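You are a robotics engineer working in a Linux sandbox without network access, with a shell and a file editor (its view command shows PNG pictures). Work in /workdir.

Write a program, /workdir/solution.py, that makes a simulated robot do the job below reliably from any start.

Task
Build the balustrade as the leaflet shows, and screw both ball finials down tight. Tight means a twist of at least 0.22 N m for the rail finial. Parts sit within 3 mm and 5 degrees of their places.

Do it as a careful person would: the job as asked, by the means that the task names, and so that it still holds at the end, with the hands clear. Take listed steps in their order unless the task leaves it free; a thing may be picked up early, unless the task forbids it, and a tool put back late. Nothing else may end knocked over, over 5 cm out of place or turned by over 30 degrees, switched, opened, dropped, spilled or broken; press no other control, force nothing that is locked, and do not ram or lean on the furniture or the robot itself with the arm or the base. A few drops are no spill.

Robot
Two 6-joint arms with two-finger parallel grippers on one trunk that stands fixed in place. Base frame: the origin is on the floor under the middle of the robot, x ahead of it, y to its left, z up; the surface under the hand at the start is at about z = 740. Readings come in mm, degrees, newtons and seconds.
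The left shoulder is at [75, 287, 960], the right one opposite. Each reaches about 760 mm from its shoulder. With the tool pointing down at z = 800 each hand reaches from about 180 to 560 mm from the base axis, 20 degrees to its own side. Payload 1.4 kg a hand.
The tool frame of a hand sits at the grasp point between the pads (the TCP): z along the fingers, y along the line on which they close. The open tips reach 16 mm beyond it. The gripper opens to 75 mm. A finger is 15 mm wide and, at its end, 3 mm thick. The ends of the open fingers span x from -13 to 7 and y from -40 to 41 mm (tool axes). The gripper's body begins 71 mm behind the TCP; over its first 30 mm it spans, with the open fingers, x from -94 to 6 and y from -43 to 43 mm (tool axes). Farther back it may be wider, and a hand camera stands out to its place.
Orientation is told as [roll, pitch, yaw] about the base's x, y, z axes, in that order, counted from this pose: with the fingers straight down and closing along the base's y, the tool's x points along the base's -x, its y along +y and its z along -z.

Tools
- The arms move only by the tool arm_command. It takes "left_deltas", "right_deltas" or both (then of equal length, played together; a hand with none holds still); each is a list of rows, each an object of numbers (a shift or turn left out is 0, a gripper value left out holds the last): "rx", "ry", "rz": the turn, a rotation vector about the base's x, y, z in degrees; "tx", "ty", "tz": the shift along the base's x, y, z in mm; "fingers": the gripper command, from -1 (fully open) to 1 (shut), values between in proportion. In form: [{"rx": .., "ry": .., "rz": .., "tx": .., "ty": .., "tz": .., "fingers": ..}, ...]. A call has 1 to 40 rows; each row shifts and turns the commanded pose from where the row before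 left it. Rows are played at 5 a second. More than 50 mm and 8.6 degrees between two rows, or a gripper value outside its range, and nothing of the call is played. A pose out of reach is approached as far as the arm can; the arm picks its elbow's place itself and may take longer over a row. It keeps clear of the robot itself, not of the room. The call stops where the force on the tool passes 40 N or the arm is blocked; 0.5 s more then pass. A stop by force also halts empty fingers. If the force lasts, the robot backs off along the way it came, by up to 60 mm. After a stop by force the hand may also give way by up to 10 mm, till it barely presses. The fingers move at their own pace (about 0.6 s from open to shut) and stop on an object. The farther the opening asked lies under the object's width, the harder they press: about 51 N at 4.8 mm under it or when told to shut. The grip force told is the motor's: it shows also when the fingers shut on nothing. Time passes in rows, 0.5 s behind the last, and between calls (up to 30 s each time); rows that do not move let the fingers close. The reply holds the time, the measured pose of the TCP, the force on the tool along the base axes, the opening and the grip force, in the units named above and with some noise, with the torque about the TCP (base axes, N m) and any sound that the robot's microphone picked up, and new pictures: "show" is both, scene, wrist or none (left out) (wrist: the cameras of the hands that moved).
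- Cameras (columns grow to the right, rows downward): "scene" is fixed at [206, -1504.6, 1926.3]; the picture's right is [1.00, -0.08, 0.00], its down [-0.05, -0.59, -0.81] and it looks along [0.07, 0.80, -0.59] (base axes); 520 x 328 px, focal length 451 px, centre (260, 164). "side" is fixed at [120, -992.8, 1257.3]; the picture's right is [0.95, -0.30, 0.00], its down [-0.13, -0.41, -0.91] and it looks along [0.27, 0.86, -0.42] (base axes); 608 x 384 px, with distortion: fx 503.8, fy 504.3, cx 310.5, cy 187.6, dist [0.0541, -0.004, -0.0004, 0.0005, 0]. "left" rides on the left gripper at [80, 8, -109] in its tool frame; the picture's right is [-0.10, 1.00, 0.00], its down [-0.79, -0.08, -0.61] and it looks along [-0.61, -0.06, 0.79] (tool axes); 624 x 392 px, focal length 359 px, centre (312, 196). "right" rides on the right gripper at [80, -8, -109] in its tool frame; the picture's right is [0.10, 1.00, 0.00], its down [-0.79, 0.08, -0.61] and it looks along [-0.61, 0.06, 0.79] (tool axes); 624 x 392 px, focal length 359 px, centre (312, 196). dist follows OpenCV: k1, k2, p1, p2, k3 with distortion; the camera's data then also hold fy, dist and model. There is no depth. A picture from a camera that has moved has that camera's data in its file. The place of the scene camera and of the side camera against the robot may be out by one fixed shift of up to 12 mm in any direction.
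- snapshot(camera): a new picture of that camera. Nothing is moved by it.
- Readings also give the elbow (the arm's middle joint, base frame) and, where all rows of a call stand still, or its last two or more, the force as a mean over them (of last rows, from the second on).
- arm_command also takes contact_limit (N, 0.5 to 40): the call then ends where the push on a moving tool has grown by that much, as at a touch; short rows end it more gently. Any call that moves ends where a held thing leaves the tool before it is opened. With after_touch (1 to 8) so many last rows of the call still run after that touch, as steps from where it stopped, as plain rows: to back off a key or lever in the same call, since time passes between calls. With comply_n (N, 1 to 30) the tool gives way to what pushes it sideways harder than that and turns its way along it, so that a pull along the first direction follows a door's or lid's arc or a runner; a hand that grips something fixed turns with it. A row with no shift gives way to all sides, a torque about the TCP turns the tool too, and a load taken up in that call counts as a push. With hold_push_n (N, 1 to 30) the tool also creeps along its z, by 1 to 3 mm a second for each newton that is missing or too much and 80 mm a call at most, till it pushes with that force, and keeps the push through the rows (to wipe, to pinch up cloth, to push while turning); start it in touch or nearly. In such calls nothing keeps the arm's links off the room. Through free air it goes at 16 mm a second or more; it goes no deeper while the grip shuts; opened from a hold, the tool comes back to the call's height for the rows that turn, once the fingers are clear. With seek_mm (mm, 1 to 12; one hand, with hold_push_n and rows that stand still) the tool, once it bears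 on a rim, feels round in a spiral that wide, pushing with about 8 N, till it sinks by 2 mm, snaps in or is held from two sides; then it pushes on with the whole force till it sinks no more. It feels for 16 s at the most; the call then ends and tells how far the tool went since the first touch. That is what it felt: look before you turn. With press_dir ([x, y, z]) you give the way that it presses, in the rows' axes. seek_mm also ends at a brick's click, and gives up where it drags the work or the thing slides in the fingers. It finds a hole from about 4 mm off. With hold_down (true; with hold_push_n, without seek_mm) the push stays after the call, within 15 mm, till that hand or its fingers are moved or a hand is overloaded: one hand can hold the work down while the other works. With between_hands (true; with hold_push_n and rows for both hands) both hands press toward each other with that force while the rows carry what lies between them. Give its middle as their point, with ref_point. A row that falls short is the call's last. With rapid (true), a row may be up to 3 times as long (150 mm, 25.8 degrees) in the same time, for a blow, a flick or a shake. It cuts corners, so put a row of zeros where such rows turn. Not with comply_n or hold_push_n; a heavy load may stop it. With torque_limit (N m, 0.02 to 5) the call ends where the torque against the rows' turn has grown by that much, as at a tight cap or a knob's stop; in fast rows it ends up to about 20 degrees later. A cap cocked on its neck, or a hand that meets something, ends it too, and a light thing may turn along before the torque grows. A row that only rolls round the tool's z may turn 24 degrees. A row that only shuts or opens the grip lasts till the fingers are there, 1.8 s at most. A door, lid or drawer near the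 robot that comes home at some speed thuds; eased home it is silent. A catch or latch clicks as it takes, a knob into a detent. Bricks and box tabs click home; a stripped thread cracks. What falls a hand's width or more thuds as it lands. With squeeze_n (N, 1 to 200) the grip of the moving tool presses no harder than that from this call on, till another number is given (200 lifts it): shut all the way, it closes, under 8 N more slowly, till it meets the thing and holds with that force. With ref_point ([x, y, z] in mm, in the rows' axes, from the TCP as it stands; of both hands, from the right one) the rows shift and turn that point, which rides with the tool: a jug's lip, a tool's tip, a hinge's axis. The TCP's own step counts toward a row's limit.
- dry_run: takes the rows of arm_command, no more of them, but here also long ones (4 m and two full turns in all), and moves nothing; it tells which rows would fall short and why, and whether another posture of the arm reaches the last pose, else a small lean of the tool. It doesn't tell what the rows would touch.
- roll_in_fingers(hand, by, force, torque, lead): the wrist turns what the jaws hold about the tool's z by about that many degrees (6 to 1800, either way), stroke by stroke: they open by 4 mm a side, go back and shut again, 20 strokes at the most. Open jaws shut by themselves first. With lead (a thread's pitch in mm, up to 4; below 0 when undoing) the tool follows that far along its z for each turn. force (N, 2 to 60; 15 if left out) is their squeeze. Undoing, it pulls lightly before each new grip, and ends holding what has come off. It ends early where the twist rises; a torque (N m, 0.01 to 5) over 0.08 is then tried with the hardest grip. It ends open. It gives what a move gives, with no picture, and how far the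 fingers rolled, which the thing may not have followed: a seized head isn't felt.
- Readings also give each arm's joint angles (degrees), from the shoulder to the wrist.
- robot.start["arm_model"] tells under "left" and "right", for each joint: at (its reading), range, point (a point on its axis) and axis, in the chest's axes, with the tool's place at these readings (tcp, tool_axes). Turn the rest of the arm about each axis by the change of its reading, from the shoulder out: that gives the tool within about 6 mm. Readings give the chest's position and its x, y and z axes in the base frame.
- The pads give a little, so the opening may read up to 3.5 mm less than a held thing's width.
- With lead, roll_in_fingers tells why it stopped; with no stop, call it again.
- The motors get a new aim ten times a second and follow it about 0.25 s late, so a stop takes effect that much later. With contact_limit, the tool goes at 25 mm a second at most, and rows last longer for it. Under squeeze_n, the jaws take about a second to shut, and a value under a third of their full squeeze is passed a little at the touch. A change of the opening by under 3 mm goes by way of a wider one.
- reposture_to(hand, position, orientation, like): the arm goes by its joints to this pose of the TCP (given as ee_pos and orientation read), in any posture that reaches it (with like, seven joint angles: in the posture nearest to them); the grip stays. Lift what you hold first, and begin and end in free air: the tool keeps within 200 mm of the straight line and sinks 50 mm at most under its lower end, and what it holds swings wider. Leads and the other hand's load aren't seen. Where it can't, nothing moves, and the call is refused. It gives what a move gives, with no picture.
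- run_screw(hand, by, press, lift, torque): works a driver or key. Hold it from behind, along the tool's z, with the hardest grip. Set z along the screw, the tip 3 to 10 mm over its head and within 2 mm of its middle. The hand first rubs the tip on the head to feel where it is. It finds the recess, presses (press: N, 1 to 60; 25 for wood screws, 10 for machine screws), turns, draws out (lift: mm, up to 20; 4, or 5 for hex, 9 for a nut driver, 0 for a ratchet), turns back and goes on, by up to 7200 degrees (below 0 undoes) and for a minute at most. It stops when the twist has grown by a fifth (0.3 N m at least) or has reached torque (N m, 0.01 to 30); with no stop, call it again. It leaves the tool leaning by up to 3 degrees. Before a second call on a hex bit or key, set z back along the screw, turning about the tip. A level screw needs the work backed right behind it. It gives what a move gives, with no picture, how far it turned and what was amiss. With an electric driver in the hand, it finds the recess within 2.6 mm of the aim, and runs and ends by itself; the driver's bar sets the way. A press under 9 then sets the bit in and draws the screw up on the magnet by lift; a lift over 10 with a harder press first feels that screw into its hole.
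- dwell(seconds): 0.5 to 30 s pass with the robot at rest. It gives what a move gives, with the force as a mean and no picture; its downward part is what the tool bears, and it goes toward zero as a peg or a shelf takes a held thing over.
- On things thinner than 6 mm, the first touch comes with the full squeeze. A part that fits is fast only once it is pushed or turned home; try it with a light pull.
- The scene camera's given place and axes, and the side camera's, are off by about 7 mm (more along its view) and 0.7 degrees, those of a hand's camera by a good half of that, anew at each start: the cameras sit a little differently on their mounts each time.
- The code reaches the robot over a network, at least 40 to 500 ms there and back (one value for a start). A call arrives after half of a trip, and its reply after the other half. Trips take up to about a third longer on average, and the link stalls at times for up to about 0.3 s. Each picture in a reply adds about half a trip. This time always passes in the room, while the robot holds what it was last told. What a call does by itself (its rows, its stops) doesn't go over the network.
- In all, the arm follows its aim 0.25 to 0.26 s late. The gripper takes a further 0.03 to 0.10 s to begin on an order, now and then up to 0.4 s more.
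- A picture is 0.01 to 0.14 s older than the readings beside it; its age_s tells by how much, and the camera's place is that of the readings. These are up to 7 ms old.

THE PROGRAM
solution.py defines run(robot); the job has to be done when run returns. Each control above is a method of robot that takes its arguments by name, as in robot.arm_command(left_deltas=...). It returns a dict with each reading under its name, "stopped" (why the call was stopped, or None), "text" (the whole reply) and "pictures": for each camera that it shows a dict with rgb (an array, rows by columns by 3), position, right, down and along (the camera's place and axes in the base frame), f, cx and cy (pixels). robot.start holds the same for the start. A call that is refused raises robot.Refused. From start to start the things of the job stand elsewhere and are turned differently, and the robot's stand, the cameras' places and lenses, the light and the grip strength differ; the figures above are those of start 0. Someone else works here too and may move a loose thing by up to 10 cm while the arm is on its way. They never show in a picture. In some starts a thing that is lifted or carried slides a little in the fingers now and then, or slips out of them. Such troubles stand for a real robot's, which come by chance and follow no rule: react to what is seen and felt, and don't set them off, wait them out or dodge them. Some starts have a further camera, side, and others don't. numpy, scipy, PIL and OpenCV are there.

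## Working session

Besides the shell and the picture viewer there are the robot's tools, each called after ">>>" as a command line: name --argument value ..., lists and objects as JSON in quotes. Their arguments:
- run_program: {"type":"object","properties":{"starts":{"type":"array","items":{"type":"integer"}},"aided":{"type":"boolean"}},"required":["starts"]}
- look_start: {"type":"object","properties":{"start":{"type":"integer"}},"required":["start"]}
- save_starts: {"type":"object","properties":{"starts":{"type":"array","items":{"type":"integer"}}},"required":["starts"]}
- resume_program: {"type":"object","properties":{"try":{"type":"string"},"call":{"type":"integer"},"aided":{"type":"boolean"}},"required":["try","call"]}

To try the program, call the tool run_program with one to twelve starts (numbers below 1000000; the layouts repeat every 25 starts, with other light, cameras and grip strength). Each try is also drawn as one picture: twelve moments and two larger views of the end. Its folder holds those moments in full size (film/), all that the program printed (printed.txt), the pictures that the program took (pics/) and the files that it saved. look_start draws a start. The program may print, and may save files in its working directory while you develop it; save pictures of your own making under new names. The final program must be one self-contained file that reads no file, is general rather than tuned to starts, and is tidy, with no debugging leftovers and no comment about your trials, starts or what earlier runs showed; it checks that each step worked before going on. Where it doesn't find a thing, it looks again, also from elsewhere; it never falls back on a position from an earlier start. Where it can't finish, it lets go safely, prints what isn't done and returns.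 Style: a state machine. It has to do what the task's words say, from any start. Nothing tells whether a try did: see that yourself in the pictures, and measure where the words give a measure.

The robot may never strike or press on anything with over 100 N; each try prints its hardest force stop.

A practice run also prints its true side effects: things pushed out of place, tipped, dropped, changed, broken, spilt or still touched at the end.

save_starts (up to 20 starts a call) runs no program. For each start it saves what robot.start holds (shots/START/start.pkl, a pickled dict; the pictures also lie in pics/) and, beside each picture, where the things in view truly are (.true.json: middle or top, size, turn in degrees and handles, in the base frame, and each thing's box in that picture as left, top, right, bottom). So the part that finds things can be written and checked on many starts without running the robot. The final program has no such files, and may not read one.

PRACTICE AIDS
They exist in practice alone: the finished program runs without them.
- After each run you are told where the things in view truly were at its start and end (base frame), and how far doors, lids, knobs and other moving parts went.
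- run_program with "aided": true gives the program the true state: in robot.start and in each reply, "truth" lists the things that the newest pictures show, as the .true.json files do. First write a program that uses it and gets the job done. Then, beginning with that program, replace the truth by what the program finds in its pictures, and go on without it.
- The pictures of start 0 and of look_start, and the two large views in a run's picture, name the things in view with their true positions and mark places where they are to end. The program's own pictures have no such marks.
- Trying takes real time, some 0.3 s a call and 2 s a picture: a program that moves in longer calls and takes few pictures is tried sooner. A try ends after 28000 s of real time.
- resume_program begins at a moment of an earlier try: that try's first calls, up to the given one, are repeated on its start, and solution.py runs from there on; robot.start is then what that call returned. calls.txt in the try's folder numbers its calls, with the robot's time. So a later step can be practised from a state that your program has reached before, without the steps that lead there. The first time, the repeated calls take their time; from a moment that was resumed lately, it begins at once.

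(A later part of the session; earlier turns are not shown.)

```bash
cd /workdir && cat src/62_floor* src/65_scene*
```

```text
# ---------------------------------------------------------------- the furniture

@dataclass(frozen=True)
class Piece:
    """A surface as seen from above: its level, and what each of SURFACES, seen through that level, says of it."""
    level: float
    votes: tuple
    half: tuple = ()
    count: int = 0


PIECES = {"table": Piece(TABLE_Z, (-0.1, 1, -1, -1, -1, -1, -1)),
          "board": Piece(BOARD_Z, (-0.02, -2, 1, -0.5, 0, -0.2, 0), (148.5, 114), 2),
          "rest": Piece(BOARD_Z, (-0.02, -2, -1, 1, 0, -0.2, 0), (25, 120), 1),
          "holder": Piece(779.0, (-0.02, -2, -2, -1, 1, -0.2, 0), (18, 85), 1),
          "leaflet": Piece(760.0, (-0.02, -2, -2, -1, 0, 1, 0), (20, 210), 1)}     # the strip behind its lower edge


class Floor:
    """The bench from above: for each surface, how well the pictures agree that it lies in each cell."""

    CELL, SHEET = 4.0, 540
    GRID = np.dstack(np.meshgrid(np.arange(-160, 1000, CELL), np.arange(-900, 900, CELL))).astype(np.float32)

    def __init__(self):
        self.tallies = {surface: np.zeros((2,) + self.GRID.shape[:2], np.float32) for surface in PIECES}
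        self.searched = np.zeros(self.GRID.shape[:2], bool)     # seen to be bare since a part went missing

    def absorb(self, view):
        place, axes = view.camera()
        x, y = np.moveaxis(self.GRID - place[:2].astype(np.float32), -1, 0)
        nearness = 200 ** 2 / (x * x + y * y + float(place[2] - BOARD_Z) ** 2 + 150 ** 2)
        nearness *= x * float(axes[0, 2]) + y * float(axes[1, 2]) + float((BOARD_Z - place[2]) * axes[2, 2]) > 40

        def from_above(picture, level):
            warp = view.lens(4) @ axes.T @ np.c_[self.CELL * EX, self.CELL * EY, np.r_[self.GRID[0, 0], level] - place]
            return cv2.warpPerspective(picture, warp, x.shape[::-1], flags=cv2.WARP_INVERSE_MAP | cv2.INTER_LINEAR)

        for surface, piece in PIECES.items():
            votes = nearness * from_above(view.surfaces @ np.float32(piece.votes), piece.level)
            self.tallies[surface] = self.tallies[surface] / (1 + 0.4 * np.abs(votes)) + [votes, np.abs(votes)]
        self.searched |= (from_above(view.bareness(), BOARD_Z - 5) > 0.7) & (nearness > 0.12)

    def evidence(self, surface):
        return self.tallies[surface][0] / (self.tallies[surface][1] + 0.03)

    def fit(self, surface):
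        """The poses (x, y, yaw) at which such pieces best fill their places, with bare bench before and beside them."""
        piece, evidence, poses = PIECES[surface], self.evidence(surface), []
        size = np.round(2 * np.array(piece.half) / self.CELL).astype(int)
        middle = np.array(evidence.shape[::-1]) / 2

        def best_at(yaw):
            axes = about(2, yaw)[:2, :2]
            warp = np.c_[axes, middle - axes @ np.full(2, self.SHEET / 2)]
            sheet = cv2.warpAffine(evidence, warp, (self.SHEET,) * 2, flags=cv2.WARP_INVERSE_MAP | cv2.INTER_LINEAR)
            inner = cv2.boxFilter(sheet, -1, size, anchor=(0, 0), normalize=False)
            outer = cv2.boxFilter(sheet, -1, size + [4, 8], anchor=(4, 4), normalize=False)
            shown = cv2.boxFilter(np.maximum(sheet, 0), -1, size, anchor=(0, 0)) > 0.04
            _, score, _, corner = cv2.minMaxLoc(np.where(shown, 2 * inner - outer, -np.inf))
            return score, *(self.GRID[0, 0] + self.CELL * (warp @ np.r_[corner + (size - 1) / 2, 1])), yaw

        for _ in range(piece.count):
            best = max(map(best_at, np.arange(-60, 120, 4.0)))
            for step in (2, 1, 0.5):
                best = max(best, best_at(best[3] - step), best_at(best[3] + step))
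            if best[0] > -size.prod():
                poses.append(np.array(best[1:]))
                evidence[(np.abs((self.GRID - best[1:3]) @ about(2, best[3])[:2, :2]) < piece.half).all(-1)] = -1
        return poses

    def bare_spots(self):
        """Points of the table and the boards with bare surface all around."""
        spots = []
        for surface in ("table", "board"):
            bare = cv2.erode((self.evidence(surface) > 0.5).astype(np.uint8), np.ones((15, 15)))[::5, ::5] > 0
            spots.append(np.c_[self.GRID[::5, ::5][bare], np.full(bare.sum(), PIECES[surface].level)])
        return np.vstack(spots)

    def hiding_places(self):
        """Points on or beside the known bench where a part could still lie unseen."""
        bench = np.maximum(self.evidence("table"), self.evidence("board")) > 0.5
        near = cv2.blur(bench.astype(np.float32), (61, 61)) > 0.2
        unseen = cv2.erode((near & ~self.searched).astype(np.uint8), np.ones((3, 3)))[::2, ::2] > 0
        return np.c_[self.GRID[::2, ::2][unseen], np.full(unseen.sum(), BOARD_Z + 10)]

    def give_up_around(self, point):
        self.searched |= norm(self.GRID - point[:2]) < 90


def furniture(surface, pose):
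    """The solids of a piece at a pose, with some allowance for the pose's error."""
    axes, foot = about(2, pose[2]), np.r_[pose[:2], TABLE_Z]
    boxes = {"board": [([0, 0, 7.5], (151, 116.5, 7.5), 0)],
             "rest": [([0, 0, 6], (28, 135, 6.5), 0)] + [([0, y, 11], (28, 28, 11), 0) for y in (-90, 90)],
             "holder": [([0, 0, 27], (20, 88, 12), 0)],
             "leaflet": [([42, 0, 132], (156, 218, 8), 61.5), ([130, 0, 65], (85, 218, 65), 0)]}[surface]
    return [Solid(foot + axes @ centre, half, 0, axes @ about(1, -slope)) for centre, half, slope in boxes]


# ---------------------------------------------------------------- what is known of the bench

TABLE = Solid(np.array([400.0, 0, TABLE_Z - 50]), (1400, 1400, 50))
SHOULDERS = np.array([[60.0, 300], [60, -300]])


def reach_to(points):
    """Distance over the bench from each of the two shoulders."""
    return norm(np.asarray(points)[..., None, :2] - SHOULDERS)


def squared_up(axis):
    """An axis that is as good as upright, made upright."""
    return UP * np.sign(axis[2]) if abs(axis[2]) > 0.99 else axis


class Scene:
    """Reads the chart's marks as the base and the parts, and keeps track of the furniture and the filled seats."""

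    def __init__(self, arms):
        self.arms, self.seats, self.furniture = arms, leaflet_seats(), {}
        self.eye, self.floor, self.chart = Eye(), Floor(), Chart(arms, self.seats)

    def sightings(self, view):
        return self.eye.read(view, view.camera()[1][2], self.chart.expected(view))

    def absorb(self, view):
        self.chart.absorb(view, self.sightings(view))
        self.floor.absorb(view)
        return view

    def calibrate(self, views):
        """Takes in the first pictures: roughly in several orders, then once more from the most consistent outcome."""
        shots, charts = [(view, self.sightings(view)) for view in views], []
        for _ in range(3):
            charts.append(Chart(self.arms, self.seats))
            for i in RANDOM.permutation(len(shots)):
                charts[-1].absorb(*shots[i])
        self.chart = min(charts, key=lambda chart: chart.started)
        self.chart.start_over()
        for view in views:
            self.absorb(view)

    def fit_furniture(self):
        self.furniture = {surface: [solid for pose in self.floor.fit(surface) for solid in furniture(surface, pose)]
                          for surface, piece in PIECES.items() if piece.count}

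    def fresh(self, marks):
        """Whether the last picture showed any of these marks."""
        return any(mark.seen == self.chart.pictures for mark in marks)

    @property
    def base(self):
        return next((Base(self.chart.value(mark)) for mark in self.chart.of("base")), None)

    def on_axis(self, point, xs=(-POST_X, -HOLE_X, 0, HOLE_X, POST_X)):
        """Whether a point lies over the base, on the line of a post or a rod."""
        base = self.base
        return bool(base) and point[2] > TABLE_Z + BEAM_TOP and any(norm((point - base.point(x, 0))[:2]) < 10 for x in xs)

    def base_marks(self):
        """The base and all that sits on it."""
        return self.chart.of("base") + [mark for mark in self.chart.of(*SPANS) if self.on_axis(self.chart.value(mark))]

    def base_shown(self):
        """How many features of the base, and of what sits on it, the last picture showed."""
        marks = self.base_marks()
        return sum(mark in marks for mark in self.chart.matched)

    def loosen_base(self, amount):
        """Allows for the base having slid, with all that sits on it."""
        self.chart.loosen(self.base_marks(), amount * FLAT, amount / 2 * UP, self.base.point(0, 0))

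    def move_base(self, pose):
        """Takes the base to stand at a new pose; what sits on it will be seen anew."""
        mark, *riders = self.base_marks()
        self.chart.drop(*riders)
        self.chart.state[self.chart.slot(mark)] = pose

    def on_line(self, seat, height):
        """A seat's part with its middle at this height; the line follows a rod that leans in its hole."""
        part = replace(self.base.seated(seat), centre=self.base.point(seat.x, height))
        rod = self.occupant(replace(seat, kind="rod")) if seat.top == ROD_TOP else None
        if rod:
            lean = self.chart.value(rod.marks[0]) - self.base.point(seat.x, 0)
            part.centre += lean * FLAT * min(1.0, (height - BEAM_TOP) / (seat.entry - BEAM_TOP))
        return part

    def open_seats(self, kind=None):
        return [seat for seat in self.seats if not seat.filled and kind in (None, seat.kind)]

    def occupant(self, seat):
        """The best-seen part of the seat's kind on the seat's line, at whatever height."""
        return next((part for part in self.parts(seat.kind) if part.tilt < 20 and self.on_axis(part.centre, [seat.x])), None)

    def parts(self, kind):
        """The parts of a kind outside the hands, the most trusted first."""
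        value, parts = self.chart.value, []
        marks = self.chart.of(MARKED_BY[kind])
        while marks:
            mark = marks.pop(0)
            if kind in ROUND_KINDS:
                axis = UP * np.sign(mark.axis()[2]) if mark.levelled else squared_up(mark.axis())
                axis = -axis if SHAPES[kind].reversible and axis[2] < 0 else axis
                parts.append(Part(kind, value(mark), turn_onto(axis), (mark,)))
                continue
            length, inward = (SHAPES["rod"].height, -mark.axis()) if kind == "rod" else (2 * POST_X, mark.axis())
            mate = next((other for other in marks if abs(norm(value(other) - value(mark)) - length) < 10
                         and angle_between(value(other) - value(mark), inward) < 30), None)
            if mate:
                marks.remove(mate)
                ends = sorted((mark, mate), key=lambda end: -value(end)[2])
                along, middle = unit(value(ends[1]) - value(ends[0])), (value(mark) + value(mate)) / 2
                if kind == "rod":
                    parts.append(Part(kind, middle, turn_onto(-along), tuple(ends)))
                else:
                    axes = about(2, heading(along)) @ about(1, angle_between(along, UP) - 90)
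                    parts.append(Part(kind, middle - SHAPES[kind].height / 2 * axes[:, 2], axes, tuple(ends)))
            elif kind == "rod":
                axis = UP if value(mark)[2] > TABLE_Z + 168 else -inward
                parts.append(Part(kind, value(mark) - length / 2 * axis, turn_onto(axis), (mark,)))
        return parts

    def loose(self, kind):
        """The parts of a kind that still wait for a seat; one that hangs over its seat is among them."""
        seats = self.open_seats(kind)
        parts = [part for part in self.parts(kind) if max(mark.credit for mark in part.marks) > 0.45 and (
            not self.on_axis(part.centre) or self.on_axis(part.centre, [seat.x for seat in seats if seat.tried]))]
        return parts[:len(seats) - sum(bool(arm.held) and arm.held.kind == kind for arm in self.arms)]

    def next_seat(self):
        """The next in the leaflet's order; within a step, the farthest comes first."""
        return min(self.open_seats(), key=lambda seat: (seat.step, -round(self.base.point(seat.x, 0)[0] / 50)))

    def missing(self):
        """The kinds of which not every part is accounted for."""
        held = [arm.held.kind for arm in self.arms if arm.held]
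        return [kind for kind in SHAPES if len(self.loose(kind)) + held.count(kind) < len(self.open_seats(kind))]

    def floors(self):
        """What parts rest on."""
        return ([TABLE] + sum((self.furniture.get(surface, []) for surface in ("board", "rest", "holder")), [])
                + (self.base.footing() if self.base else []))

    def fixtures(self):
        base = self.base
        return self.furniture.get("leaflet", []) + (
            base.posts() + [base.seated(seat).solid() for seat in self.seats if seat.filled] if base else [])

    def things(self, without=()):
        """What stands in the way, but for the part with these marks."""
        return self.fixtures() + [part.solid() for kind in SHAPES for part in self.loose(kind)
                                  if not set(part.marks) & set(without)]

    def solids(self, without=()):
        return self.floors() + self.things(without)

    def refreshed(self, part):
        """The part where its marks now are, turned no more than they demand."""
        if any(mark not in self.chart.marks for mark in part.marks):
            raise Trouble(f"the {part.kind} is no longer where it was")
        new = np.array([self.chart.value(mark) for mark in part.marks])
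        old = np.array([min((point for _, point, _ in part.landmarks()), key=lambda point: norm(point - place)) for place in new])
        correction = turn_onto(new[1] - new[0], old[1] - old[0]) if len(new) == 2 else np.eye(3)
        return replace(part, centre=new.mean(0) + correction @ (part.centre - old.mean(0)), axes=correction @ part.axes)

    def marked(self, part, carrier, sigma, credit):
        """The part with new marks in place of its old ones."""
        self.chart.drop(*part.marks)
        marks, buried = [], part.kind == "rod" and not carrier and part.tilt < 20
        for kind, point, axis in part.landmarks()[:1 if buried else 2]:
            marks.append(self.chart.add(Mark(kind, carrier, credit), point, sigma))
            marks[-1].vote(axis, 1.0, 0.3)
        return replace(part, marks=tuple(marks))

    def take_up(self, arm, part):
        """Notes that a part is now in the hand, where the pads have centred and squared it."""
        place, axes = arm.pose()
        held = axes.T @ part.axes
        held = replace(part, centre=(part.centre - place) @ axes * [1, 0, 1], axes=turn_onto(EY, held[:, 1]) @ held)
        arm.held = self.marked(held, arm, 0.3, 1.0)
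        self.allow_sliding(arm, 1.0)

    def allow_sliding(self, arm, amount):
        self.chart.loosen(arm.held.marks, amount * np.array([0.7, 0.1, 0.7]), [0.3, amount, 0.3], 5 * UP)

    def let_go(self, arm, lands=None):
        """Notes that the hand is empty, and where its part should have come to rest."""
        self.chart.drop(*arm.held.marks)
        arm.held, arm.weight = None, 0.0
        return lands and self.marked(replace(lands, marks=()), None, 2.0, 0.5)
```

```bash
cd /workdir && cat src/70_planner* src/72_towing*
```

```text
# ---------------------------------------------------------------- choosing grips and stances

PAD_SPOTS = ((-2, 1, 0.0), (0.5, 6.5, 0.3), (3, 11, 0.8))   # where on the pads a part may be held (x, z), and the cost
LIFT = 45.0                                                 # the hand comes and goes straight down and up by this much
RELAY_COST = 3.0


@dataclass
class Grips:
    """Ways to hold a kind of part: its middle and its axes in tool axes, and what each way costs."""
    centres: np.ndarray
    axes: np.ndarray
    costs: np.ndarray

    @staticmethod
    def all_for(kind):
        shape = SHAPES[kind]
        leans = np.arange(-85, 86, 5) if shape.reversible or kind == "rail" else np.arange(-175, 181, 5)
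        ways = [(tool_axes(0, lean).T, hold, pad) for lean in leans for hold in shape.holds
                for pad in PAD_SPOTS[:3 if shape.height < 40 or abs(lean) > 30 else 1]]
        return Grips(np.array([[x, 0, z] - hold * axes[:, 2] for axes, hold, (x, z, _) in ways]),
                     np.array([axes for axes, _, _ in ways]), np.array([pad[2] for _, _, pad in ways]))

    @staticmethod
    def only(held):
        return Grips(held.centre[None], held.axes[None], np.zeros(1))


def hand_pose(part, held):
    """Where the tool is when the part that it holds in this way is at this pose."""
    axes = part.axes @ held.axes.T
    return part.centre - axes @ held.centre, axes


def opening(kind):
    return max(2 * SHAPES[kind].radius + 15, 38)


def way_out(part, places, axes, rise=LIFT):
    """The shift that takes open fingers up and off a part, square to the line on which they close."""
    solid, closing = part.solid(), axes[..., 1]
    top = part.centre[2] + np.abs(solid.axes[2]) @ solid.half
    return unit(UP - closing[..., 2:] * closing) * np.maximum(rise, top + 28 - places[..., 2:])


@dataclass
class Stances:
    """For each arm and grip, the best way to hold a part at one pose."""
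    part: Part
    costs: np.ndarray
    turns: np.ndarray       # of the part about its bore, or end over end
    drops: np.ndarray       # how far over the pose the hand has to let go


@dataclass
class Move:
    """Which arm takes a part and how, and where it sets it down unless it goes to its seat."""
    arm: Arm
    part: Part
    grip: Part
    rise: float
    rest: Part = None


class Planner:
    def __init__(self, scene):
        self.scene, self.arms = scene, scene.arms

    @staticmethod
    def strain(arm, places, axes, gap, floors, things, margin=0):
        """How awkward each pose of the tool is; infinite where it cannot be taken."""
        joints, costs = arm.build.solve(places, axes), np.full(len(places), np.inf)
        room, least = joint_room(joints), 0.3 if arm.held else 2     # a grip that has been taken has to do
        ok = np.flatnonzero(room > 2 + least)
        balls = arm.build.balls(joints[ok], gap)
        balls[:, 2 * len(FINGER_BALLS):, 3] += 3
        clear = np.min([clearance(balls, floors, 14) + 1.8, clearance(balls, things, 15 + margin) - margin,
                        arm.room_from_robot(joints[ok], balls, gap)], 0)
        stretch = np.maximum(-35 - joints[ok, 2], 0) / 15
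        shunned = sum(3 * np.exp(-np.sum(((joints[ok] - posture) / 12) ** 2, 1)) for posture in arm.shunned)
        costs[ok] = np.where(clear > 1 + least, 5 / np.maximum(clear - 1, least) + 4 / (room[ok] - 2) + stretch + shunned, np.inf)
        return costs

    def stances(self, part, grips, things, rise=LIFT, drops=(0,), wanted=True, step=12, sweep=1, tips=(0,)):
        """Tries the hand all round the part, tipped by each of `tips`; it must be able to turn back by `sweep` steps."""
        turns = (about(2, np.arange(0, 360, 180 if part.kind == "rail" else step))[:, None] @ about(1, tips)).reshape(-1, 3, 3)
        if part.shape.reversible:
            turns = np.concatenate([turns, turns @ about(0, 180)])
        axes = (part.axes @ turns)[:, None] @ inverse(grips.axes)
        upright = np.minimum(np.abs(np.r_[turns[:, :, 2] @ part.axes[2], part.axes[2, 2]]), 1)
        depths = part.shape.height / 2 * upright + part.shape.radius * np.sqrt(1 - upright ** 2)
        raised = np.maximum(depths[:-1] - depths[-1], 0)
        places, floors = part.centre + raised[:, None, None] * UP - apply(axes, grips.centres), self.scene.floors()
        outside, gap = places + way_out(part, places, axes, rise), opening(part.kind)
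        costs, heights = np.full((2, 2) + axes.shape[:2], np.inf)
        for arm, cost, height, live in zip(self.arms, costs, heights, np.broadcast_to(wanted, (2, len(grips.costs)))):
            live = live & (axes[..., 2, 2] < -0.25) & (norm(part.centre[:2] - arm.build.root[:2]) < 740)
            above = np.full(live.shape, np.inf)
            above[live] = self.strain(arm, outside[live], axes[live], gap, floors, things, 5)
            for drop in drops:
                live = np.isfinite(above) & np.isinf(cost)
                below = self.strain(arm, places[live] + drop * UP, axes[live], gap, floors, things)
                cost[live], height[live] = np.maximum(above[live], below) + drop / 40, drop
        costs = np.max([np.roll(costs, shift, 1) for shift in range(sweep)], 0) + 3 * norm(turns[:, None, :2, 2])
        heights += raised[:, None]
        best = costs.argmin(1)
        return Stances(part, costs.min(1), turns[best], np.take_along_axis(heights, best[:, None], 1)[:, 0])

    def rise_from(self, part):
        """How far a part has to go up to be free."""
        if not self.scene.on_axis(part.centre):
            return LIFT
        seat = min(self.scene.open_seats(part.kind), key=lambda seat: norm(self.scene.base.point(seat.x, seat.z) - part.centre))
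        return max(LIFT, TABLE_Z + seat.hover - part.centre[2])

    def picking(self, part, grips):
        return self.stances(part, grips, self.scene.things(part.marks) + [part.solid()], self.rise_from(part))

    def fitting(self, seat, grips, wanted=True):
        part = self.scene.base.seated(seat)
        drops = [drop for drop in (0, 6, 15, 30, 45, 60, 75) if drop == 0 or seat.z + drop < seat.entry - 14]
        if seat.kind in ("rod", "rail", "finial"):
            drops = drops[:1]
        occupant = self.scene.occupant(seat)
        things = self.scene.things(occupant.marks if occupant else ()) + [part.solid()]
        return self.stances(part, grips, things, seat.hover - seat.z, drops, wanted, sweep=7 if seat.kind == "finial" else 1)

    def rests(self, kind, lying, without=()):
        """Poses, spread over the bare bench, in which a part could be set down."""
        things, shape = self.scene.things(without), SHAPES[kind]
        spots = self.scene.floor.bare_spots()
        spots = spots[(reach_to(spots).min(1) < 560) & (reach_to(spots).min(1) > 230)]
        around = np.c_[spots + 30 * UP, np.full(len(spots), 25)][:, None]
        room = clearance(around, things + self.scene.base.footing() + ROBOT_BODY, 90)
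        ranks, chosen = room - 0.25 * np.maximum(reach_to(spots).max(1) - 480, 0), []
        ranks[room < 20] = -np.inf
        while len(chosen) < (5 if lying else 14) and np.isfinite(ranks).any():
            chosen.append(spots[ranks.argmax()])
            ranks[norm(spots - chosen[-1]) < (130 if lying else 75)] = -np.inf
        if not lying:
            return [Part(kind, spot + shape.height / 2 * UP, np.eye(3)) for spot in chosen]
        tip, height = shape.lying
        parts = [Part(kind, spot + height * UP, about(2, yaw) @ about(1, tip)) for spot in chosen
                 for yaw in np.arange(0, 180 if shape.reversible or kind == "rail" else 360, 45)]
        return [part for part in parts if clearance(part.balls(), things) > 12
                and clearance(part.balls() + [0, 0, 4, 0], self.scene.floors()) > 0]

    def resting(self, rests, grips, without=(), tipped=False, **options):
        """The stances at each of these rests; a part that is set down `tipped` falls into place by itself."""
        things, stances = self.scene.things(without), []
        for rest in rests:
            leeway = tipped * (min(rest.shape.leeway, 15) if rest.tilt > 50 else rest.shape.leeway)
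            stances.append(self.stances(rest, grips, things + [rest.solid()], step=20,
                                        tips=np.unique(leeway * np.linspace(-1, 1, 3 + 2 * (leeway > 20))), **options))
        return stances

    @staticmethod
    def cheapest(start, ends, grips):
        """The least cost from a start to one of the ends, given with their onward costs: cost, end, arm and grip."""
        if not ends:
            return np.inf, None, 0, 0
        totals = np.array([start.costs + end.costs + grips.costs + onward for end, onward in ends])
        end, arm, grip = np.unravel_index(totals.argmin(), totals.shape)
        return totals.min(), ends[end][0], arm, grip

    def move(self, start, grips, arm, grip, rest):
        return Move(self.arms[arm], start.part.turned(start.turns[arm, grip]),
                    Part(start.part.kind, grips.centres[grip], grips.axes[grip]), self.rise_from(start.part), rest)

    def route(self, part, seat):
        """The next move on a part's best way to its seat, by way of rests where one grip cannot do it."""
        grips, long = Grips.all_for(part.kind), part.kind in LONG_KINDS
        start = self.picking(part, grips)
        ready = long or part.tilt < 1
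        if ready:
            cost, _, *how = self.cheapest(start, [(self.fitting(seat, grips, np.isfinite(start.costs)), 0)], grips)
            if cost < 6:
                return self.move(start, grips, *how, None)
        if np.isfinite(start.costs).any():
            finish, relays = self.fitting(seat, grips), []
            for lying in sorted({long, True}):
                rests = self.rests(part.kind, lying, part.marks)
                takes = self.resting(rests, grips, part.marks)
                puts = takes if ready else self.resting(rests, grips, part.marks, tipped=True)
                for _ in range(2):
                    onward = relays + [(finish, 0)] * (long or not lying)
                    relays = relays + [(put, self.cheapest(take, onward, grips)[0] + RELAY_COST) for take, put in zip(takes, puts)]
                    cost, end, *how = self.cheapest(start, relays + [(finish, 0)] * int(ready), grips)
                    if np.isfinite(cost):
                        return self.move(start, grips, *how, None if end is finish else end.part)
        elif part.kind == "rail":
            for slant in (15, -15, 20, -20, 25, -25):
                with suppress(Trouble):
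                    return self.removal(part.turned(about(0, slant)), ROBOT_BODY, 60)
        return self.clearing(part)

    def clearing(self, part):
        """A move that takes a neighbour away from a part which the hand cannot get at."""
        grips, ranked = Grips.all_for(part.kind), []
        for other in (other for kind in SHAPES for other in self.scene.loose(kind) if other.marks != part.marks):
            distance = clearance(other.balls(), [part.solid()], 200)
            if distance < 130:
                freed = self.stances(part, grips, self.scene.things(part.marks + other.marks) + [part.solid()])
                ranked.append((min(freed.costs.min(), 9) + distance / 50 + 2 * (other.kind in LONG_KINDS), other))
        for _, other in sorted(ranked, key=lambda entry: entry[0]):
            with suppress(Trouble):
                return self.removal(other, [part.solid()], 100)
        raise Trouble(f"there is no way to take the {part.kind} to its seat")

    def removal(self, part, avoided, distance=150):
        grips = Grips.all_for(part.kind)
        start = self.picking(part, grips)
        ends = [(rest, 2.0 * lying) for lying in {part.kind in LONG_KINDS, part.kind in LONG_KINDS or bool(part.tilt > 50)}
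                for rest in self.resting(self.rests(part.kind, lying, part.marks), grips, part.marks, wanted=np.isfinite(start.costs))
                if clearance(rest.part.balls(), avoided, 200) > distance]
        cost, end, *how = self.cheapest(start, ends, grips)
        if np.isinf(cost):
            raise Trouble(f"the {part.kind} cannot be moved aside")
        return self.move(start, grips, *how, end.part)

    def with_held(self, arm):
        """The grip that an arm has, as the only one to be tried."""
        return Grips.only(arm.held), np.array([[each is arm] for each in self.arms])

    def way_in(self, arm, seat):
        """How to turn the held part for its seat, and how far over the seat to let go; None if it cannot be done."""
        stances, index = self.fitting(seat, *self.with_held(arm)), (self.arms.index(arm), 0)
        return (stances.turns[index], stances.drops[index]) if np.isfinite(stances.costs[index]) else None

    def way_down(self, move):
        """The pose for setting the held part down, and how far over it to let go: as planned, elsewhere, or where it was."""
        arm, kind = move.arm, move.part.kind
        (grips, wanted), index = self.with_held(arm), (self.arms.index(arm), 0)
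        for rests in ([move.rest] if move.rest else [], self.rests(kind, kind in LONG_KINDS), self.rests(kind, True), [move.part]):
            best = min(self.resting(rests, grips, tipped=True, wanted=wanted, drops=(0, 3, 6, 12)),
                       key=lambda stances: stances.costs[index], default=None)
            if best and np.isfinite(best.costs[index]):
                return best.part.turned(best.turns[index]), best.drops[index]
        raise Trouble(f"there is no place to set the {kind} down")

    def part_for(self, seat):
        """The part that lies best for a seat, with the other seats of its kind in mind."""
        base, seats, parts = self.scene.base, self.scene.open_seats(seat.kind), self.scene.loose(seat.kind)
        far = [np.maximum(reach_to(points), 420) ** 2 for points in ([part.centre for part in parts],
                                                                     [base.point(each.x, 0) for each in seats])]
        hanging = [[self.scene.on_axis(part.centre, [each.x]) for each in seats] for part in parts]
        pairs = linear_sum_assignment((far[0][:, None] + far[1]).min(2) * np.logical_not(hanging))
        return next((parts[i] for i, j in zip(*pairs) if seats[j] is seat), parts[0])

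    def orbit(self, ball, gap):
        """The arm, lean and longest run of azimuths with which a hand can be turned round a ball."""
        floors, things, best = self.scene.floors(), self.scene.things(), (0, None, 0, ())
        for arm in self.arms:
            azimuths = heading(ball - arm.build.root) + np.arange(105, -106, -7)
            for lean in range(0, 61, 5):
                axes = tool_axes(azimuths, lean)
                costs = np.max([self.strain(arm, ball + rise * UP - axes @ [-2, 0, 3], axes, gap, floors, things)
                                for rise in (0, LIFT)], 0)
                edges = np.flatnonzero(np.diff(np.r_[0, costs < 2.3, 0])).reshape(-1, 2)
                for first, last in edges:
                    merit = last - first - lean / 9 - 3 * costs[first:last].mean()
                    if last - first > 5 and (merit > best[0] or not best[1]):
                        best = merit, arm, lean, azimuths[first:last]
        if not best[1]:
            raise Trouble("no hand can be turned round the finial")
        return best[1:]


# ---------------------------------------------------------------- bringing the base within reach

POST_REACH = 590.0      # farthest from a shoulder at which a finial is set on and turned with ease
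TOW_HEIGHT, TOW_REACH = 112.0, 700.0


def posts_of(poses):
    along = unit_at(poses[..., 2])
    return poses[..., None, :2] + along[..., None, :] * [[-POST_X], [POST_X]]


def towed(poses, ends, pulls):
    """Where bases come to stand when one post is pulled along a line and the other trails behind."""
    ahead = poses[..., 2] + 90 * (1 - ends)
    lag = np.radians((ahead - heading(pulls) + 180) % 360 - 180)
    after = np.degrees(2 * np.arctan(np.tan(lag / 2) * np.exp(-norm(pulls) / (2 * POST_X))) - lag)
    middles = poses[..., :2] + pulls + POST_X * (unit_at(ahead) - unit_at(ahead + after))
    return np.concatenate([middles, (poses[..., 2] + after)[..., None]], -1)


def ground_map(solids, points, margin=0.0):
    """Which points of the table the solids stand on."""
    balls = np.concatenate([points, np.broadcast_to([TABLE_Z + 12, 4], points.shape)], -1)[..., None, :]
    return np.float32(np.minimum(*(clearance(balls + [0, 0, z, 0], solids, 20) for z in (-4, 16))) < margin - 4)


class Overlap:
    """For any pose of the base: how many cells of the floor it shares with these solids, and with a margin round them."""

    def __init__(self, solids, margin):
        taken, patch = ground_map(solids, Floor.GRID, margin), Floor.CELL * (np.mgrid[-44:45, -44:45].T)
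        self.cells = np.array([cv2.convertScaleAbs(cv2.filter2D(taken, -1, ground_map(Base(np.array([0, 0, yaw])).footing(), patch)))
                               for yaw in range(0, 180, 3)])

    def __call__(self, poses):
        x, y, yaw = np.moveaxis(np.round((poses - [*Floor.GRID[0, 0], 0]) / [Floor.CELL, Floor.CELL, 3]).astype(int), -1, 0)
        return self.cells[yaw % 60, y, np.minimum(x, self.cells.shape[2] - 1)].astype(float)


class Towing:
    """Plans how to slide the base over the table, by its posts, to where all of it can be worked on."""

    def __init__(self, scene):
        self.scene, self.arms = scene, scene.arms

    def awkwardness(self, poses, spare=0.0):
        """By how many mm, roughly, bases at these poses are out of comfortable reach."""
        beyond = np.maximum(reach_to(posts_of(poses)).min(-1) - POST_REACH + spare, 0).sum(-1)
        near, railed = np.flatnonzero(beyond < 50), np.zeros(len(poses))
        axes = tool_axes(poses[near, 2, None, None] + [[0], [180]], [10, 25, 40])
        middles = np.c_[poses[near, :2], np.full(len(near), TABLE_Z + STUD_TOP + 28)][:, None, None]
        for shift in (0, spare):
            joints = np.array([arm.build.solve(middles + shift * EX, axes) for arm in self.arms])
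            railed[near] += ((joint_room(joints) > 6 + shift / 4) & (joints[..., 2] > -50)).any((0, 2, 3))
        return beyond + 10 * (railed < 2) + (railed < 1) * (50 + np.maximum(reach_to(poses).min(-1) - 480, 0) / 2)

    def openings(self, parts):
        """First pulls (post -1 or 1, and shift) of the best series of pulls, found by a wide beam search."""
        scene = self.scene
        fixed = sum(scene.furniture.values(), []) + [part.solid() for kind in ("rod", "rail") for part in scene.loose(kind)]
        touching, near, movable = Overlap(fixed, 2), Overlap(fixed, 14), Overlap([part.solid() for part in parts], 12)
        ends, angles, lengths = (grid.ravel() for grid in np.meshgrid([-1, 1], np.arange(0, 360, 15), [30, 55, 90, 130, 180]))
        pulls = lengths[:, None] * unit_at(angles)
        poses, spent, firsts, outcomes = scene.base.pose[None], np.zeros(1), None, np.full(len(pulls), np.inf)
        staying = self.awkwardness(poses, 15)[0] / 4
        for _ in range(7):
            old, way = (grid.ravel() for grid in np.mgrid[:len(poses), :len(pulls)])
            post = posts_of(poses)[old, (ends[way] + 1) // 2]
            reaches = np.array([reach_to(post), reach_to(post + pulls[way])])
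            keep = ((reaches.max(0) < TOW_REACH) & (reaches.min(0) > 340)).any(1)
            old, way, stretch = old[keep], way[keep], np.maximum(reaches.max(0).min(1)[keep] - 640, 0)
            path = towed(poses[old, None], ends[way, None], pulls[way, None] * np.linspace(0.25, 1, 4)[:, None])
            spent = (spent[old] + 1 + lengths[way] / 200 + stretch / 60 + near(path).mean(1) / 15 + touching(path).mean(1) / 2
                     + (movable(path).max(1) > movable(poses)[old] * (firsts is not None)))
            order = np.flatnonzero((spent < min(outcomes.min(), staying)) & (touching(path).max(1) <= touching(poses)[old]))
            order = order[np.argsort(spent[order])]
            order = order[np.unique(np.round(path[order, -1] / [12, 16, 5]) @ [1, 1e3, 1e6], return_index=True)[1]]
            if not len(order):
                break
            poses, spent, firsts = path[order, -1], spent[order], (way if firsts is None else firsts[old])[order]
            left = self.awkwardness(poses, 15)
            np.minimum.at(outcomes, firsts, spent + left / 4)
            order = np.argsort(spent + left / 100)[:900]
            poses, spent, firsts = poses[order], spent[order], firsts[order]
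        return [(ends[way], pulls[way]) for way in np.argsort(outcomes)[:20] if outcomes[way] < staying]

    def next_pull(self):
        """The hold and the pull to go on with, and the parts that are in their way; no pull if none would help."""
        parts = [part for kind in ROUND_KINDS for part in self.scene.loose(kind)]
        for end, pull in self.openings(parts):
            path = towed(self.scene.base.pose, end, pull * np.linspace(0.1, 1, 10)[:, None])
            swept = [solid for pose in path for solid in Base(pose).footing()]
            with suppress(NoWay):
                return (*self.hold_for(end, pull), end, pull), [part for part in parts if clearance(part.balls(), swept) < 10]
        return None, []

    def hold_for(self, end, pull):
        """The arm and the tool's axes with which a post can be held all along a pull."""
        scene, best = self.scene, (np.inf, None, None)
        shares, floors, things = np.linspace(0, 1.1, 5), scene.floors(), scene.things()
        start, loose = scene.base.point(end * POST_X, TOW_HEIGHT), things[len(scene.fixtures()):] + scene.furniture["leaflet"]
        for arm in self.arms:
            azimuths, leans = np.meshgrid(heading(start + np.r_[pull, 0] / 2 - arm.build.root) + np.arange(-60, 61, 10), [50, 55, 60, 65, 70])
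            axes = tool_axes(azimuths.ravel(), leans.ravel())
            stops = [(start + 110 * UP, things)] + [
                (start + share * np.r_[pull, 0], loose + Base(towed(scene.base.pose, end, share * pull)).posts()) for share in shares]
            costs = np.max([Planner.strain(arm, np.tile(place, (len(axes), 1)), axes, 50, floors, solids) for place, solids in stops], 0)
            best = min(best, (costs.min(), arm, axes[costs.argmin()]), key=lambda entry: entry[0])
        if not best[1]:
            raise NoWay("no hand can hold the base's post")
        return best[1:]
```

```bash
cd /workdir && cat src/75_lookout* src/78_hands*
```

```text
# ---------------------------------------------------------------- looking round

PARKED = np.array([70.0, -10, -10, -20, 0, 0])
SURVEY = np.array([[40.0, -10, 15, -10, 5, 0], [25, 0, 20, -25, -40, 105], [-10, 10, 5, -20, -30, 85], [0, 0, 5, -15, 5, 10],
                   [-65, 0, 20, -15, 40, -95], [-30, -5, 25, -35, 45, -100], [-10, 25, -25, -15, 0, -105],
                   [20, 20, -15, -10, 20, -105], [20, 30, -20, -10, 40, -80]])
# The space that things on the bench may fill, as long as nothing is known of them.
UNSEEN = [Solid(np.array([400.0, 0, 850]), (700, 1200, 105)), Solid(np.array([820.0, 0, 900]), (400, 1200, 110))]
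PICTURE_SPOTS = ((-0.4, -0.22), (0, -0.28), (0.4, -0.22))     # clear of the fingers


def mirrored(joints, arm):
    return joints * np.where([1, 0, 0, 0, 1, 1], arm.build.side, 1)


class Lookout:
    """Takes the hand cameras to where they see what is asked."""

    def __init__(self, scene):
        self.scene, self.arms = scene, scene.arms

    def look(self, arm):
        return self.scene.absorb(arm.picture())

    def park(self, arm, solids=None):
        goal = mirrored(PARKED, arm)
        if np.abs(arm.goal - goal).max() > 1:
            arm.travel(goal, solids or self.scene.solids())

    def engage(self, arm):
        """Gets the other arm out of this one's way, unless it holds a part."""
        if not arm.other.held:
            self.park(arm.other)
        return arm

    def survey(self):
        views = []
        for arm in self.arms:
            self.park(arm, UNSEEN)
        for arm in self.arms:
            for joints in mirrored(SURVEY, arm):
                with suppress(Trouble):
                    arm.travel(joints, UNSEEN, 15, gap=0, rest=1)
                    views.append(arm.picture())
            self.park(arm, UNSEEN)
        self.scene.calibrate(views)
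        self.scene.fit_furniture()

    def inspect(self, point, slope=65, distances=(170, 230), across=0 * UP):
        """A picture of a point by a free hand, from about this slope and, if that can be, across this direction."""
        solids = self.scene.solids() + ([] if self.scene.base else UNSEEN)
        active = [np.abs(arm.goal - mirrored(PARKED, arm)).max() > 1 for arm in self.arms]
        for index in np.argsort(reach_to(point) - 120 * np.array(active) + RANDOM.normal(0, 25, 2)):
            arm = self.arms[index]
            if arm.held:
                continue
            self.engage(arm)
            for farther in (1, 1.6):
                joints, eyes = arm.viewpoints(point, farther * np.array(distances), PICTURE_SPOTS, solids)
                if len(joints):
                    costs = (np.abs(joints - arm.goal).max(1) / 70 + self.hindrance(arm, point, eyes, slope, across)
                             + RANDOM.exponential(0.4, len(joints)))
                    for best in np.argsort(costs)[:3]:
                        with suppress(NoWay):
                            arm.travel(joints[best], solids, gap=0, rest=1)
                            return self.look(arm)
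        raise NoWay("no camera can be brought to look there")

    def hindrance(self, arm, point, eyes, slope, across):
        sights = unit(eyes - point)
        lines = np.linspace(point + 45 * sights, eyes, 16, axis=1)
        lines = np.concatenate([lines, np.full(lines.shape[:2] + (1,), 4.0)], -1)
        hidden = np.minimum(clearance(lines, self.scene.things() + ROBOT_BODY), arm.room_from_other(lines)) < 2
        return (4 * hidden + np.abs(90 - angle_between(sights, UP) - slope) / 15
                + 2.5 * (unit(sights * FLAT) @ unit(across * FLAT)) ** 2 + norm(eyes - point) / 150)

    def search(self, hint):
        """Looks at the place nearest to the hint where a part could lie unseen; False if there is none left."""
        places = self.scene.floor.hiding_places()
        places = places[reach_to(places).min(1) < 720]
        known = self.scene.things() + ROBOT_BODY + (self.scene.base.footing() if self.scene.base else [])
        places = places[clearance(np.c_[places, np.zeros(len(places))][:, None], known, 30) > 22]
        if not len(places):
            return False
        place = places[norm((places - hint) * FLAT).argmin()]
        with suppress(NoWay):
            self.inspect(place, 70, (260, 330))
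        self.scene.floor.give_up_around(place)
        return True


# ---------------------------------------------------------------- handling parts

FULL_SQUEEZE, LIGHT_SQUEEZE, HARDEST_PULL = 200, 15, 20
THREAD_PITCH, THREAD_LENGTH = 1.25, 7.0
TIGHT_ENOUGH = 0.32     # N m over the arm's own friction


def width_fits(kind, gap):
    return 0.7 * 2 * SHAPES[kind].radius - 3 < gap < 2 * SHAPES[kind].radius + 3


class Hands:
    """The skills; each raises Trouble where what it sees or feels is not as it should be."""

    def __init__(self, scene, planner, lookout):
        self.scene, self.planner, self.lookout = scene, planner, lookout

    def come_over(self, arm, place, axes, **options):
        self.lookout.engage(arm).travel(arm.build.solve(place, axes), self.scene.solids(), rest=1, **options)

    def pick(self, move):
        arm, scene, kind = move.arm, self.scene, move.part.kind
        place, axes = hand_pose(move.part, move.grip)
        out = way_out(move.part, place, axes, move.rise)
        self.come_over(arm, place + out, axes, gap=opening(kind), squeeze_n=FULL_SQUEEZE)
        view = self.lookout.look(arm)
        part = scene.refreshed(move.part)
        if not scene.fresh(part.marks) and view.bare_at(part.centre):
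            raise Trouble(f"the {kind} is gone")
        if norm(part.centre - move.part.centre) > 6:
            raise Trouble(f"the {kind} has been moved")
        place, axes = hand_pose(part, move.grip)
        arm.slide(place + 20 * unit(out))
        if norm(arm.settle(place, axes, 20 * unit(out), 1.2)) > 5:
            raise Trouble(f"the fingers do not get round the {kind}")
        if not width_fits(kind, arm.grip(SHUT)):
            raise Trouble(f"the fingers have not closed on the {kind}")
        scene.take_up(arm, part)
        arm.weight = part.shape.weight
        arm.slide(place + move.rise * unit(out), step=10, rest=1)

    def study_load(self, arm, helped, spots=()):
        """Finds how the part sits in the fingers, with the other hand's camera if need be. True if it was seen."""
        scene, marks = self.scene, arm.held.marks[arm.held.kind == "rod":]
        before = scene.chart.pictures
        for sliding in (1, 8):
            scene.allow_sliding(arm, sliding)
            sight = self.lookout.look(arm).camera()[1][:, 2]
            if helped or not scene.fresh(marks):
                for spot in spots or [scene.chart.place(mark) for mark in marks]:
                    with suppress(NoWay):
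                        self.lookout.inspect(spot, 45 if arm.held.kind == "rail" else 28, across=sight)
            if min(mark.seen for mark in marks) > before:
                break
        self.lookout.engage(arm)
        if not width_fits(arm.held.kind, arm.gap):
            raise Trouble(f"the {arm.held.kind} has left the fingers")
        held = arm.held = scene.refreshed(arm.held)
        if held.kind in ROUND_KINDS:
            axis = unit(marks[0].axis() * [1, 0, 1])
            axis *= np.sign(axis @ held.axes[:, 2]) if held.shape.reversible else 1
            if angle_between(axis, held.axes[:, 2]) > 18:
                held.axes = np.c_[np.cross(EY, axis), EY, axis]

    def release(self, arm, lands, height):
        """Lets go without strain in the arm, and rises off the part, at least until it would be at this height if held."""
        place, axes = arm.pose()
        out = way_out(lands, place, axes, height - (place + axes @ arm.held.centre)[2])
        self.scene.let_go(arm, lands)
        arm.relax(fingers=fingers_for(opening(lands.kind)), rest=3)
        arm.slide(arm.aimed_pose()[0] + out, step=15)

    def set_down(self, move):
        arm = move.arm
        for _ in range(3):
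            rest, drop = self.planner.way_down(move)
            place, planned = hand_pose(rest, arm.held)
            self.come_over(arm, place + LIFT * UP, planned)
            self.study_load(arm, False)
            place, axes = hand_pose(rest, arm.held)
            if norm(turn_vector(axes @ planned.T)) < 6:
                break
        arm.settle(place + (drop + 8) * UP, axes, 20 * UP, 2.0, tries=2)
        arm.slide(place + (drop or -1.5) * UP, step=3, rest=1)
        self.release(arm, rest, rest.centre[2] + LIFT)

    def fit(self, arm, seat, turned, drop, helped):
        """Puts the held part in its seat, letting go `drop` over it. False if the way in has to be planned anew."""
        scene = self.scene

        def pose(height):
            return hand_pose(scene.on_line(seat, height).turned(turned), arm.held)

        planned, before, seat.tried = pose(seat.hover), scene.chart.pictures, True
        self.come_over(arm, *planned)
        scene.loosen_base(0.5)
        ends = (-POST_X, POST_X) if seat.kind == "rail" else (seat.x,)
        self.study_load(arm, helped or seat.kind in LONG_KINDS, [scene.base.point(x, seat.top + 20) for x in ends])
        if max(mark.seen for mark in scene.base_marks()) <= before:
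            self.look_at_base(25)
        place, axes = pose(seat.hover)
        if norm(place - planned[0]) > 6 or norm(turn_vector(axes @ planned[1].T)) > 4:
            return False
        arm.settle(*pose(seat.entry + 4), 15 * UP, 0.8, tries=5)
        if seat.kind == "finial":
            self.start_thread(arm, *pose(seat.entry - 5))
        elif not self.lower(arm, pose, seat.entry - 10, seat.z + (drop or -1.5)):
            arm.relax()
            arm.slide(*pose(seat.hover), step=10)
            scene.loosen_base(1.5)
            raise Trouble(f"the {seat.kind} does not go in")
        self.release(arm, scene.on_line(seat, seat.z + THREAD_LENGTH * (seat.kind == "finial")), TABLE_Z + seat.hover)
        scene.loosen_base(1.0)
        return True

    def look_at_base(self, doubt):
        """Finds the base again, wherever near its old place it now stands."""
        scene, chart = self.scene, self.scene.chart
        scene.loosen_base(doubt)
        try:
            for _ in range(6):
                self.lookout.inspect(scene.base.point(0, 110), 45, (300, 360), scene.base.axes[:, 0])
                if scene.base_shown() > 1:
                    return
                chart.seeking_base = True
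            raise Trouble("the base is not to be seen")
        finally:
            chart.seeking_base = False
            chart.drop(*chart.of(*BASE_KINDS))

    def lower(self, arm, pose, first, last):
        """Goes down by stages, working the part loose where it catches. False if it does not even enter."""
        for stage, height in enumerate(np.linspace(first, last, 2 + int((first - last) / 25))):
            place, axes = pose(height)
            arm.slide(place, axes, step=8 if stage else 3.5, push=-0.5 * UP, rest=1)
            for radius in (2, 3.5, 5, None):
                if arm.pose()[0][2] < place[2] + 4:
                    break
                if radius is None:
                    return stage > 0
                self.wiggle(arm, place, axes, radius)
        return True

    @staticmethod
    def wiggle(arm, place, axes, radius):
        angles = np.arange(0, 450, 30)
        swell = np.minimum(1, np.minimum(angles + 30, angles[-1] - angles) / 60)[:, None]
        twists = about(2, 0.3 * radius * swell[:, 0] * np.sin(np.radians(2 * angles)))
        arm.follow(arm.build.solve(place + radius * swell * about(2, angles)[:, :, 0], twists @ axes), push=-0.8 * radius * UP, rest=1)

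    @staticmethod
    def start_thread(arm, place, axes):
        arm.slide(place, axes, step=3, rest=1)
        centre, twists = place + axes @ arm.held.centre, about(2, -np.arange(4, 73, 4))
        arm.follow(arm.build.solve(centre + twists @ (place - centre), twists @ axes), rest=1)

    def tighten(self, seat, finial):
        """Turns a finial down stroke by stroke until it stops. True once it has then stood up to a slow, firm twist."""
        ball, gap = finial.centre * UP + self.scene.base.point(seat.x, 0) * FLAT + finial.shape.holds[0] * UP, opening("finial")
        lowest = TABLE_Z + seat.z + finial.shape.holds[0]
        arm, lean, azimuths = self.planner.orbit(ball, gap)
        axes = tool_axes(azimuths, lean)
        places = -axes @ [-2, 0, 3]
        self.come_over(arm, ball + places[0] + LIFT * UP, axes[0], gap=gap, squeeze_n=FULL_SQUEEZE)
        arm.settle(ball + places[0], axes[0], 20 * UP)
        idle = arm.follow(arm.build.solve(ball + places, axes)[1:], rest=2)[arm.name + "_moment"][2]
        turned, seated, tight = 0.0, False, False
        while not tight and turned < 1.6 * 360 * THREAD_LENGTH / THREAD_PITCH:
            arc = arm.build.solve(ball + places, axes)
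            arm.follow(arc[np.abs(arc - arm.goal).max(1).argmin()::-1])
            if not width_fits("finial", arm.grip(SHUT)):
                raise Trouble("the fingers have not closed on the finial")
            if seated:
                twist = arm.follow(np.linspace(arc[0], arc[3], 10), rest=2)[arm.name + "_moment"][2] - idle
                seated, tight = False, twist > TIGHT_ENOUGH
            else:
                seated = self.resists(arm, arc[1:], idle)
            arm.relax(fingers=fingers_for(gap), rest=3)
            turned += azimuths[0] - azimuths[-1]
            ball[2] = max(lowest, ball[2] - THREAD_PITCH * (azimuths[0] - azimuths[-1]) / 360)
        arm.slide(arm.aimed_pose()[0] + LIFT * UP)
        self.scene.marked(self.scene.on_line(seat, seat.z), None, 4.0, 0.5)
        self.scene.chart.drop(*finial.marks)
        return tight

    @staticmethod
    def resists(arm, arc, idle):
        try:
            return arm.follow(arc, rest=2, torque_limit=TIGHT_ENOUGH)[arm.name + "_moment"][2] - idle > TIGHT_ENOUGH
        except Stopped:
            return True

    def tow(self, arm, axes, end, pull):
        """Pulls the base by a post, held so lightly that it can turn in the fingers."""
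        scene = self.scene
        start = scene.base.point(end * POST_X, TOW_HEIGHT)
        self.come_over(arm, start + 110 * UP, axes, gap=50, squeeze_n=LIGHT_SQUEEZE)
        arm.slide(start + 20 * UP)
        arm.settle(start, axes, 20 * UP, 1.5, tries=3)
        if not 17 < arm.grip(SHUT) < 27:
            raise Trouble("the fingers have not closed on the post")
        way = unit(np.r_[pull, 0])
        push = way * (5 + 5 * abs(way @ scene.base.axes[:, 0]))
        try:
            for share in np.r_[np.linspace(0, 1, 2 + int(norm(pull) / 30))[1:], 1, 1, 1, 1]:
                goal = start + share * np.r_[pull, 0]
                arm.slide(goal, step=6, push=push, rest=2)
                miss = (goal - arm.pose()[0])[:2]
                push[:2] += 0.8 * np.linalg.solve(arm.compliance()[:2, :2] + np.eye(2), miss)
                if norm(push) > HARDEST_PULL or (share == 1 and norm(miss) < 5):
                    break
            arm.relax(rest=1)
        finally:
            scene.move_base(towed(scene.base.pose, end, (arm.pose()[0] - start)[:2]))
        arm.open_to(50)
        arm.slide(arm.aimed_pose()[0] + 110 * UP)
        self.look_at_base(8)

    def withdraw(self, arm):
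        """Opens an empty hand, and rises until hand and load are clear."""
        if not arm.held:
            arm.relax(fingers=fingers_for(arm.gap + 12), rest=3)
        place, axes = arm.aimed_pose()
        path = arm.build.solve(place + np.outer(np.arange(0, 200, 10), UP), axes)
        path = path[np.minimum.accumulate(joint_room(path)) > 0]
        clear = np.flatnonzero(arm.room(path, self.scene.solids()) > 20) if len(path) else ()
        if len(path):
            arm.follow(path[:clear[0] + 1 if len(clear) else None])
```

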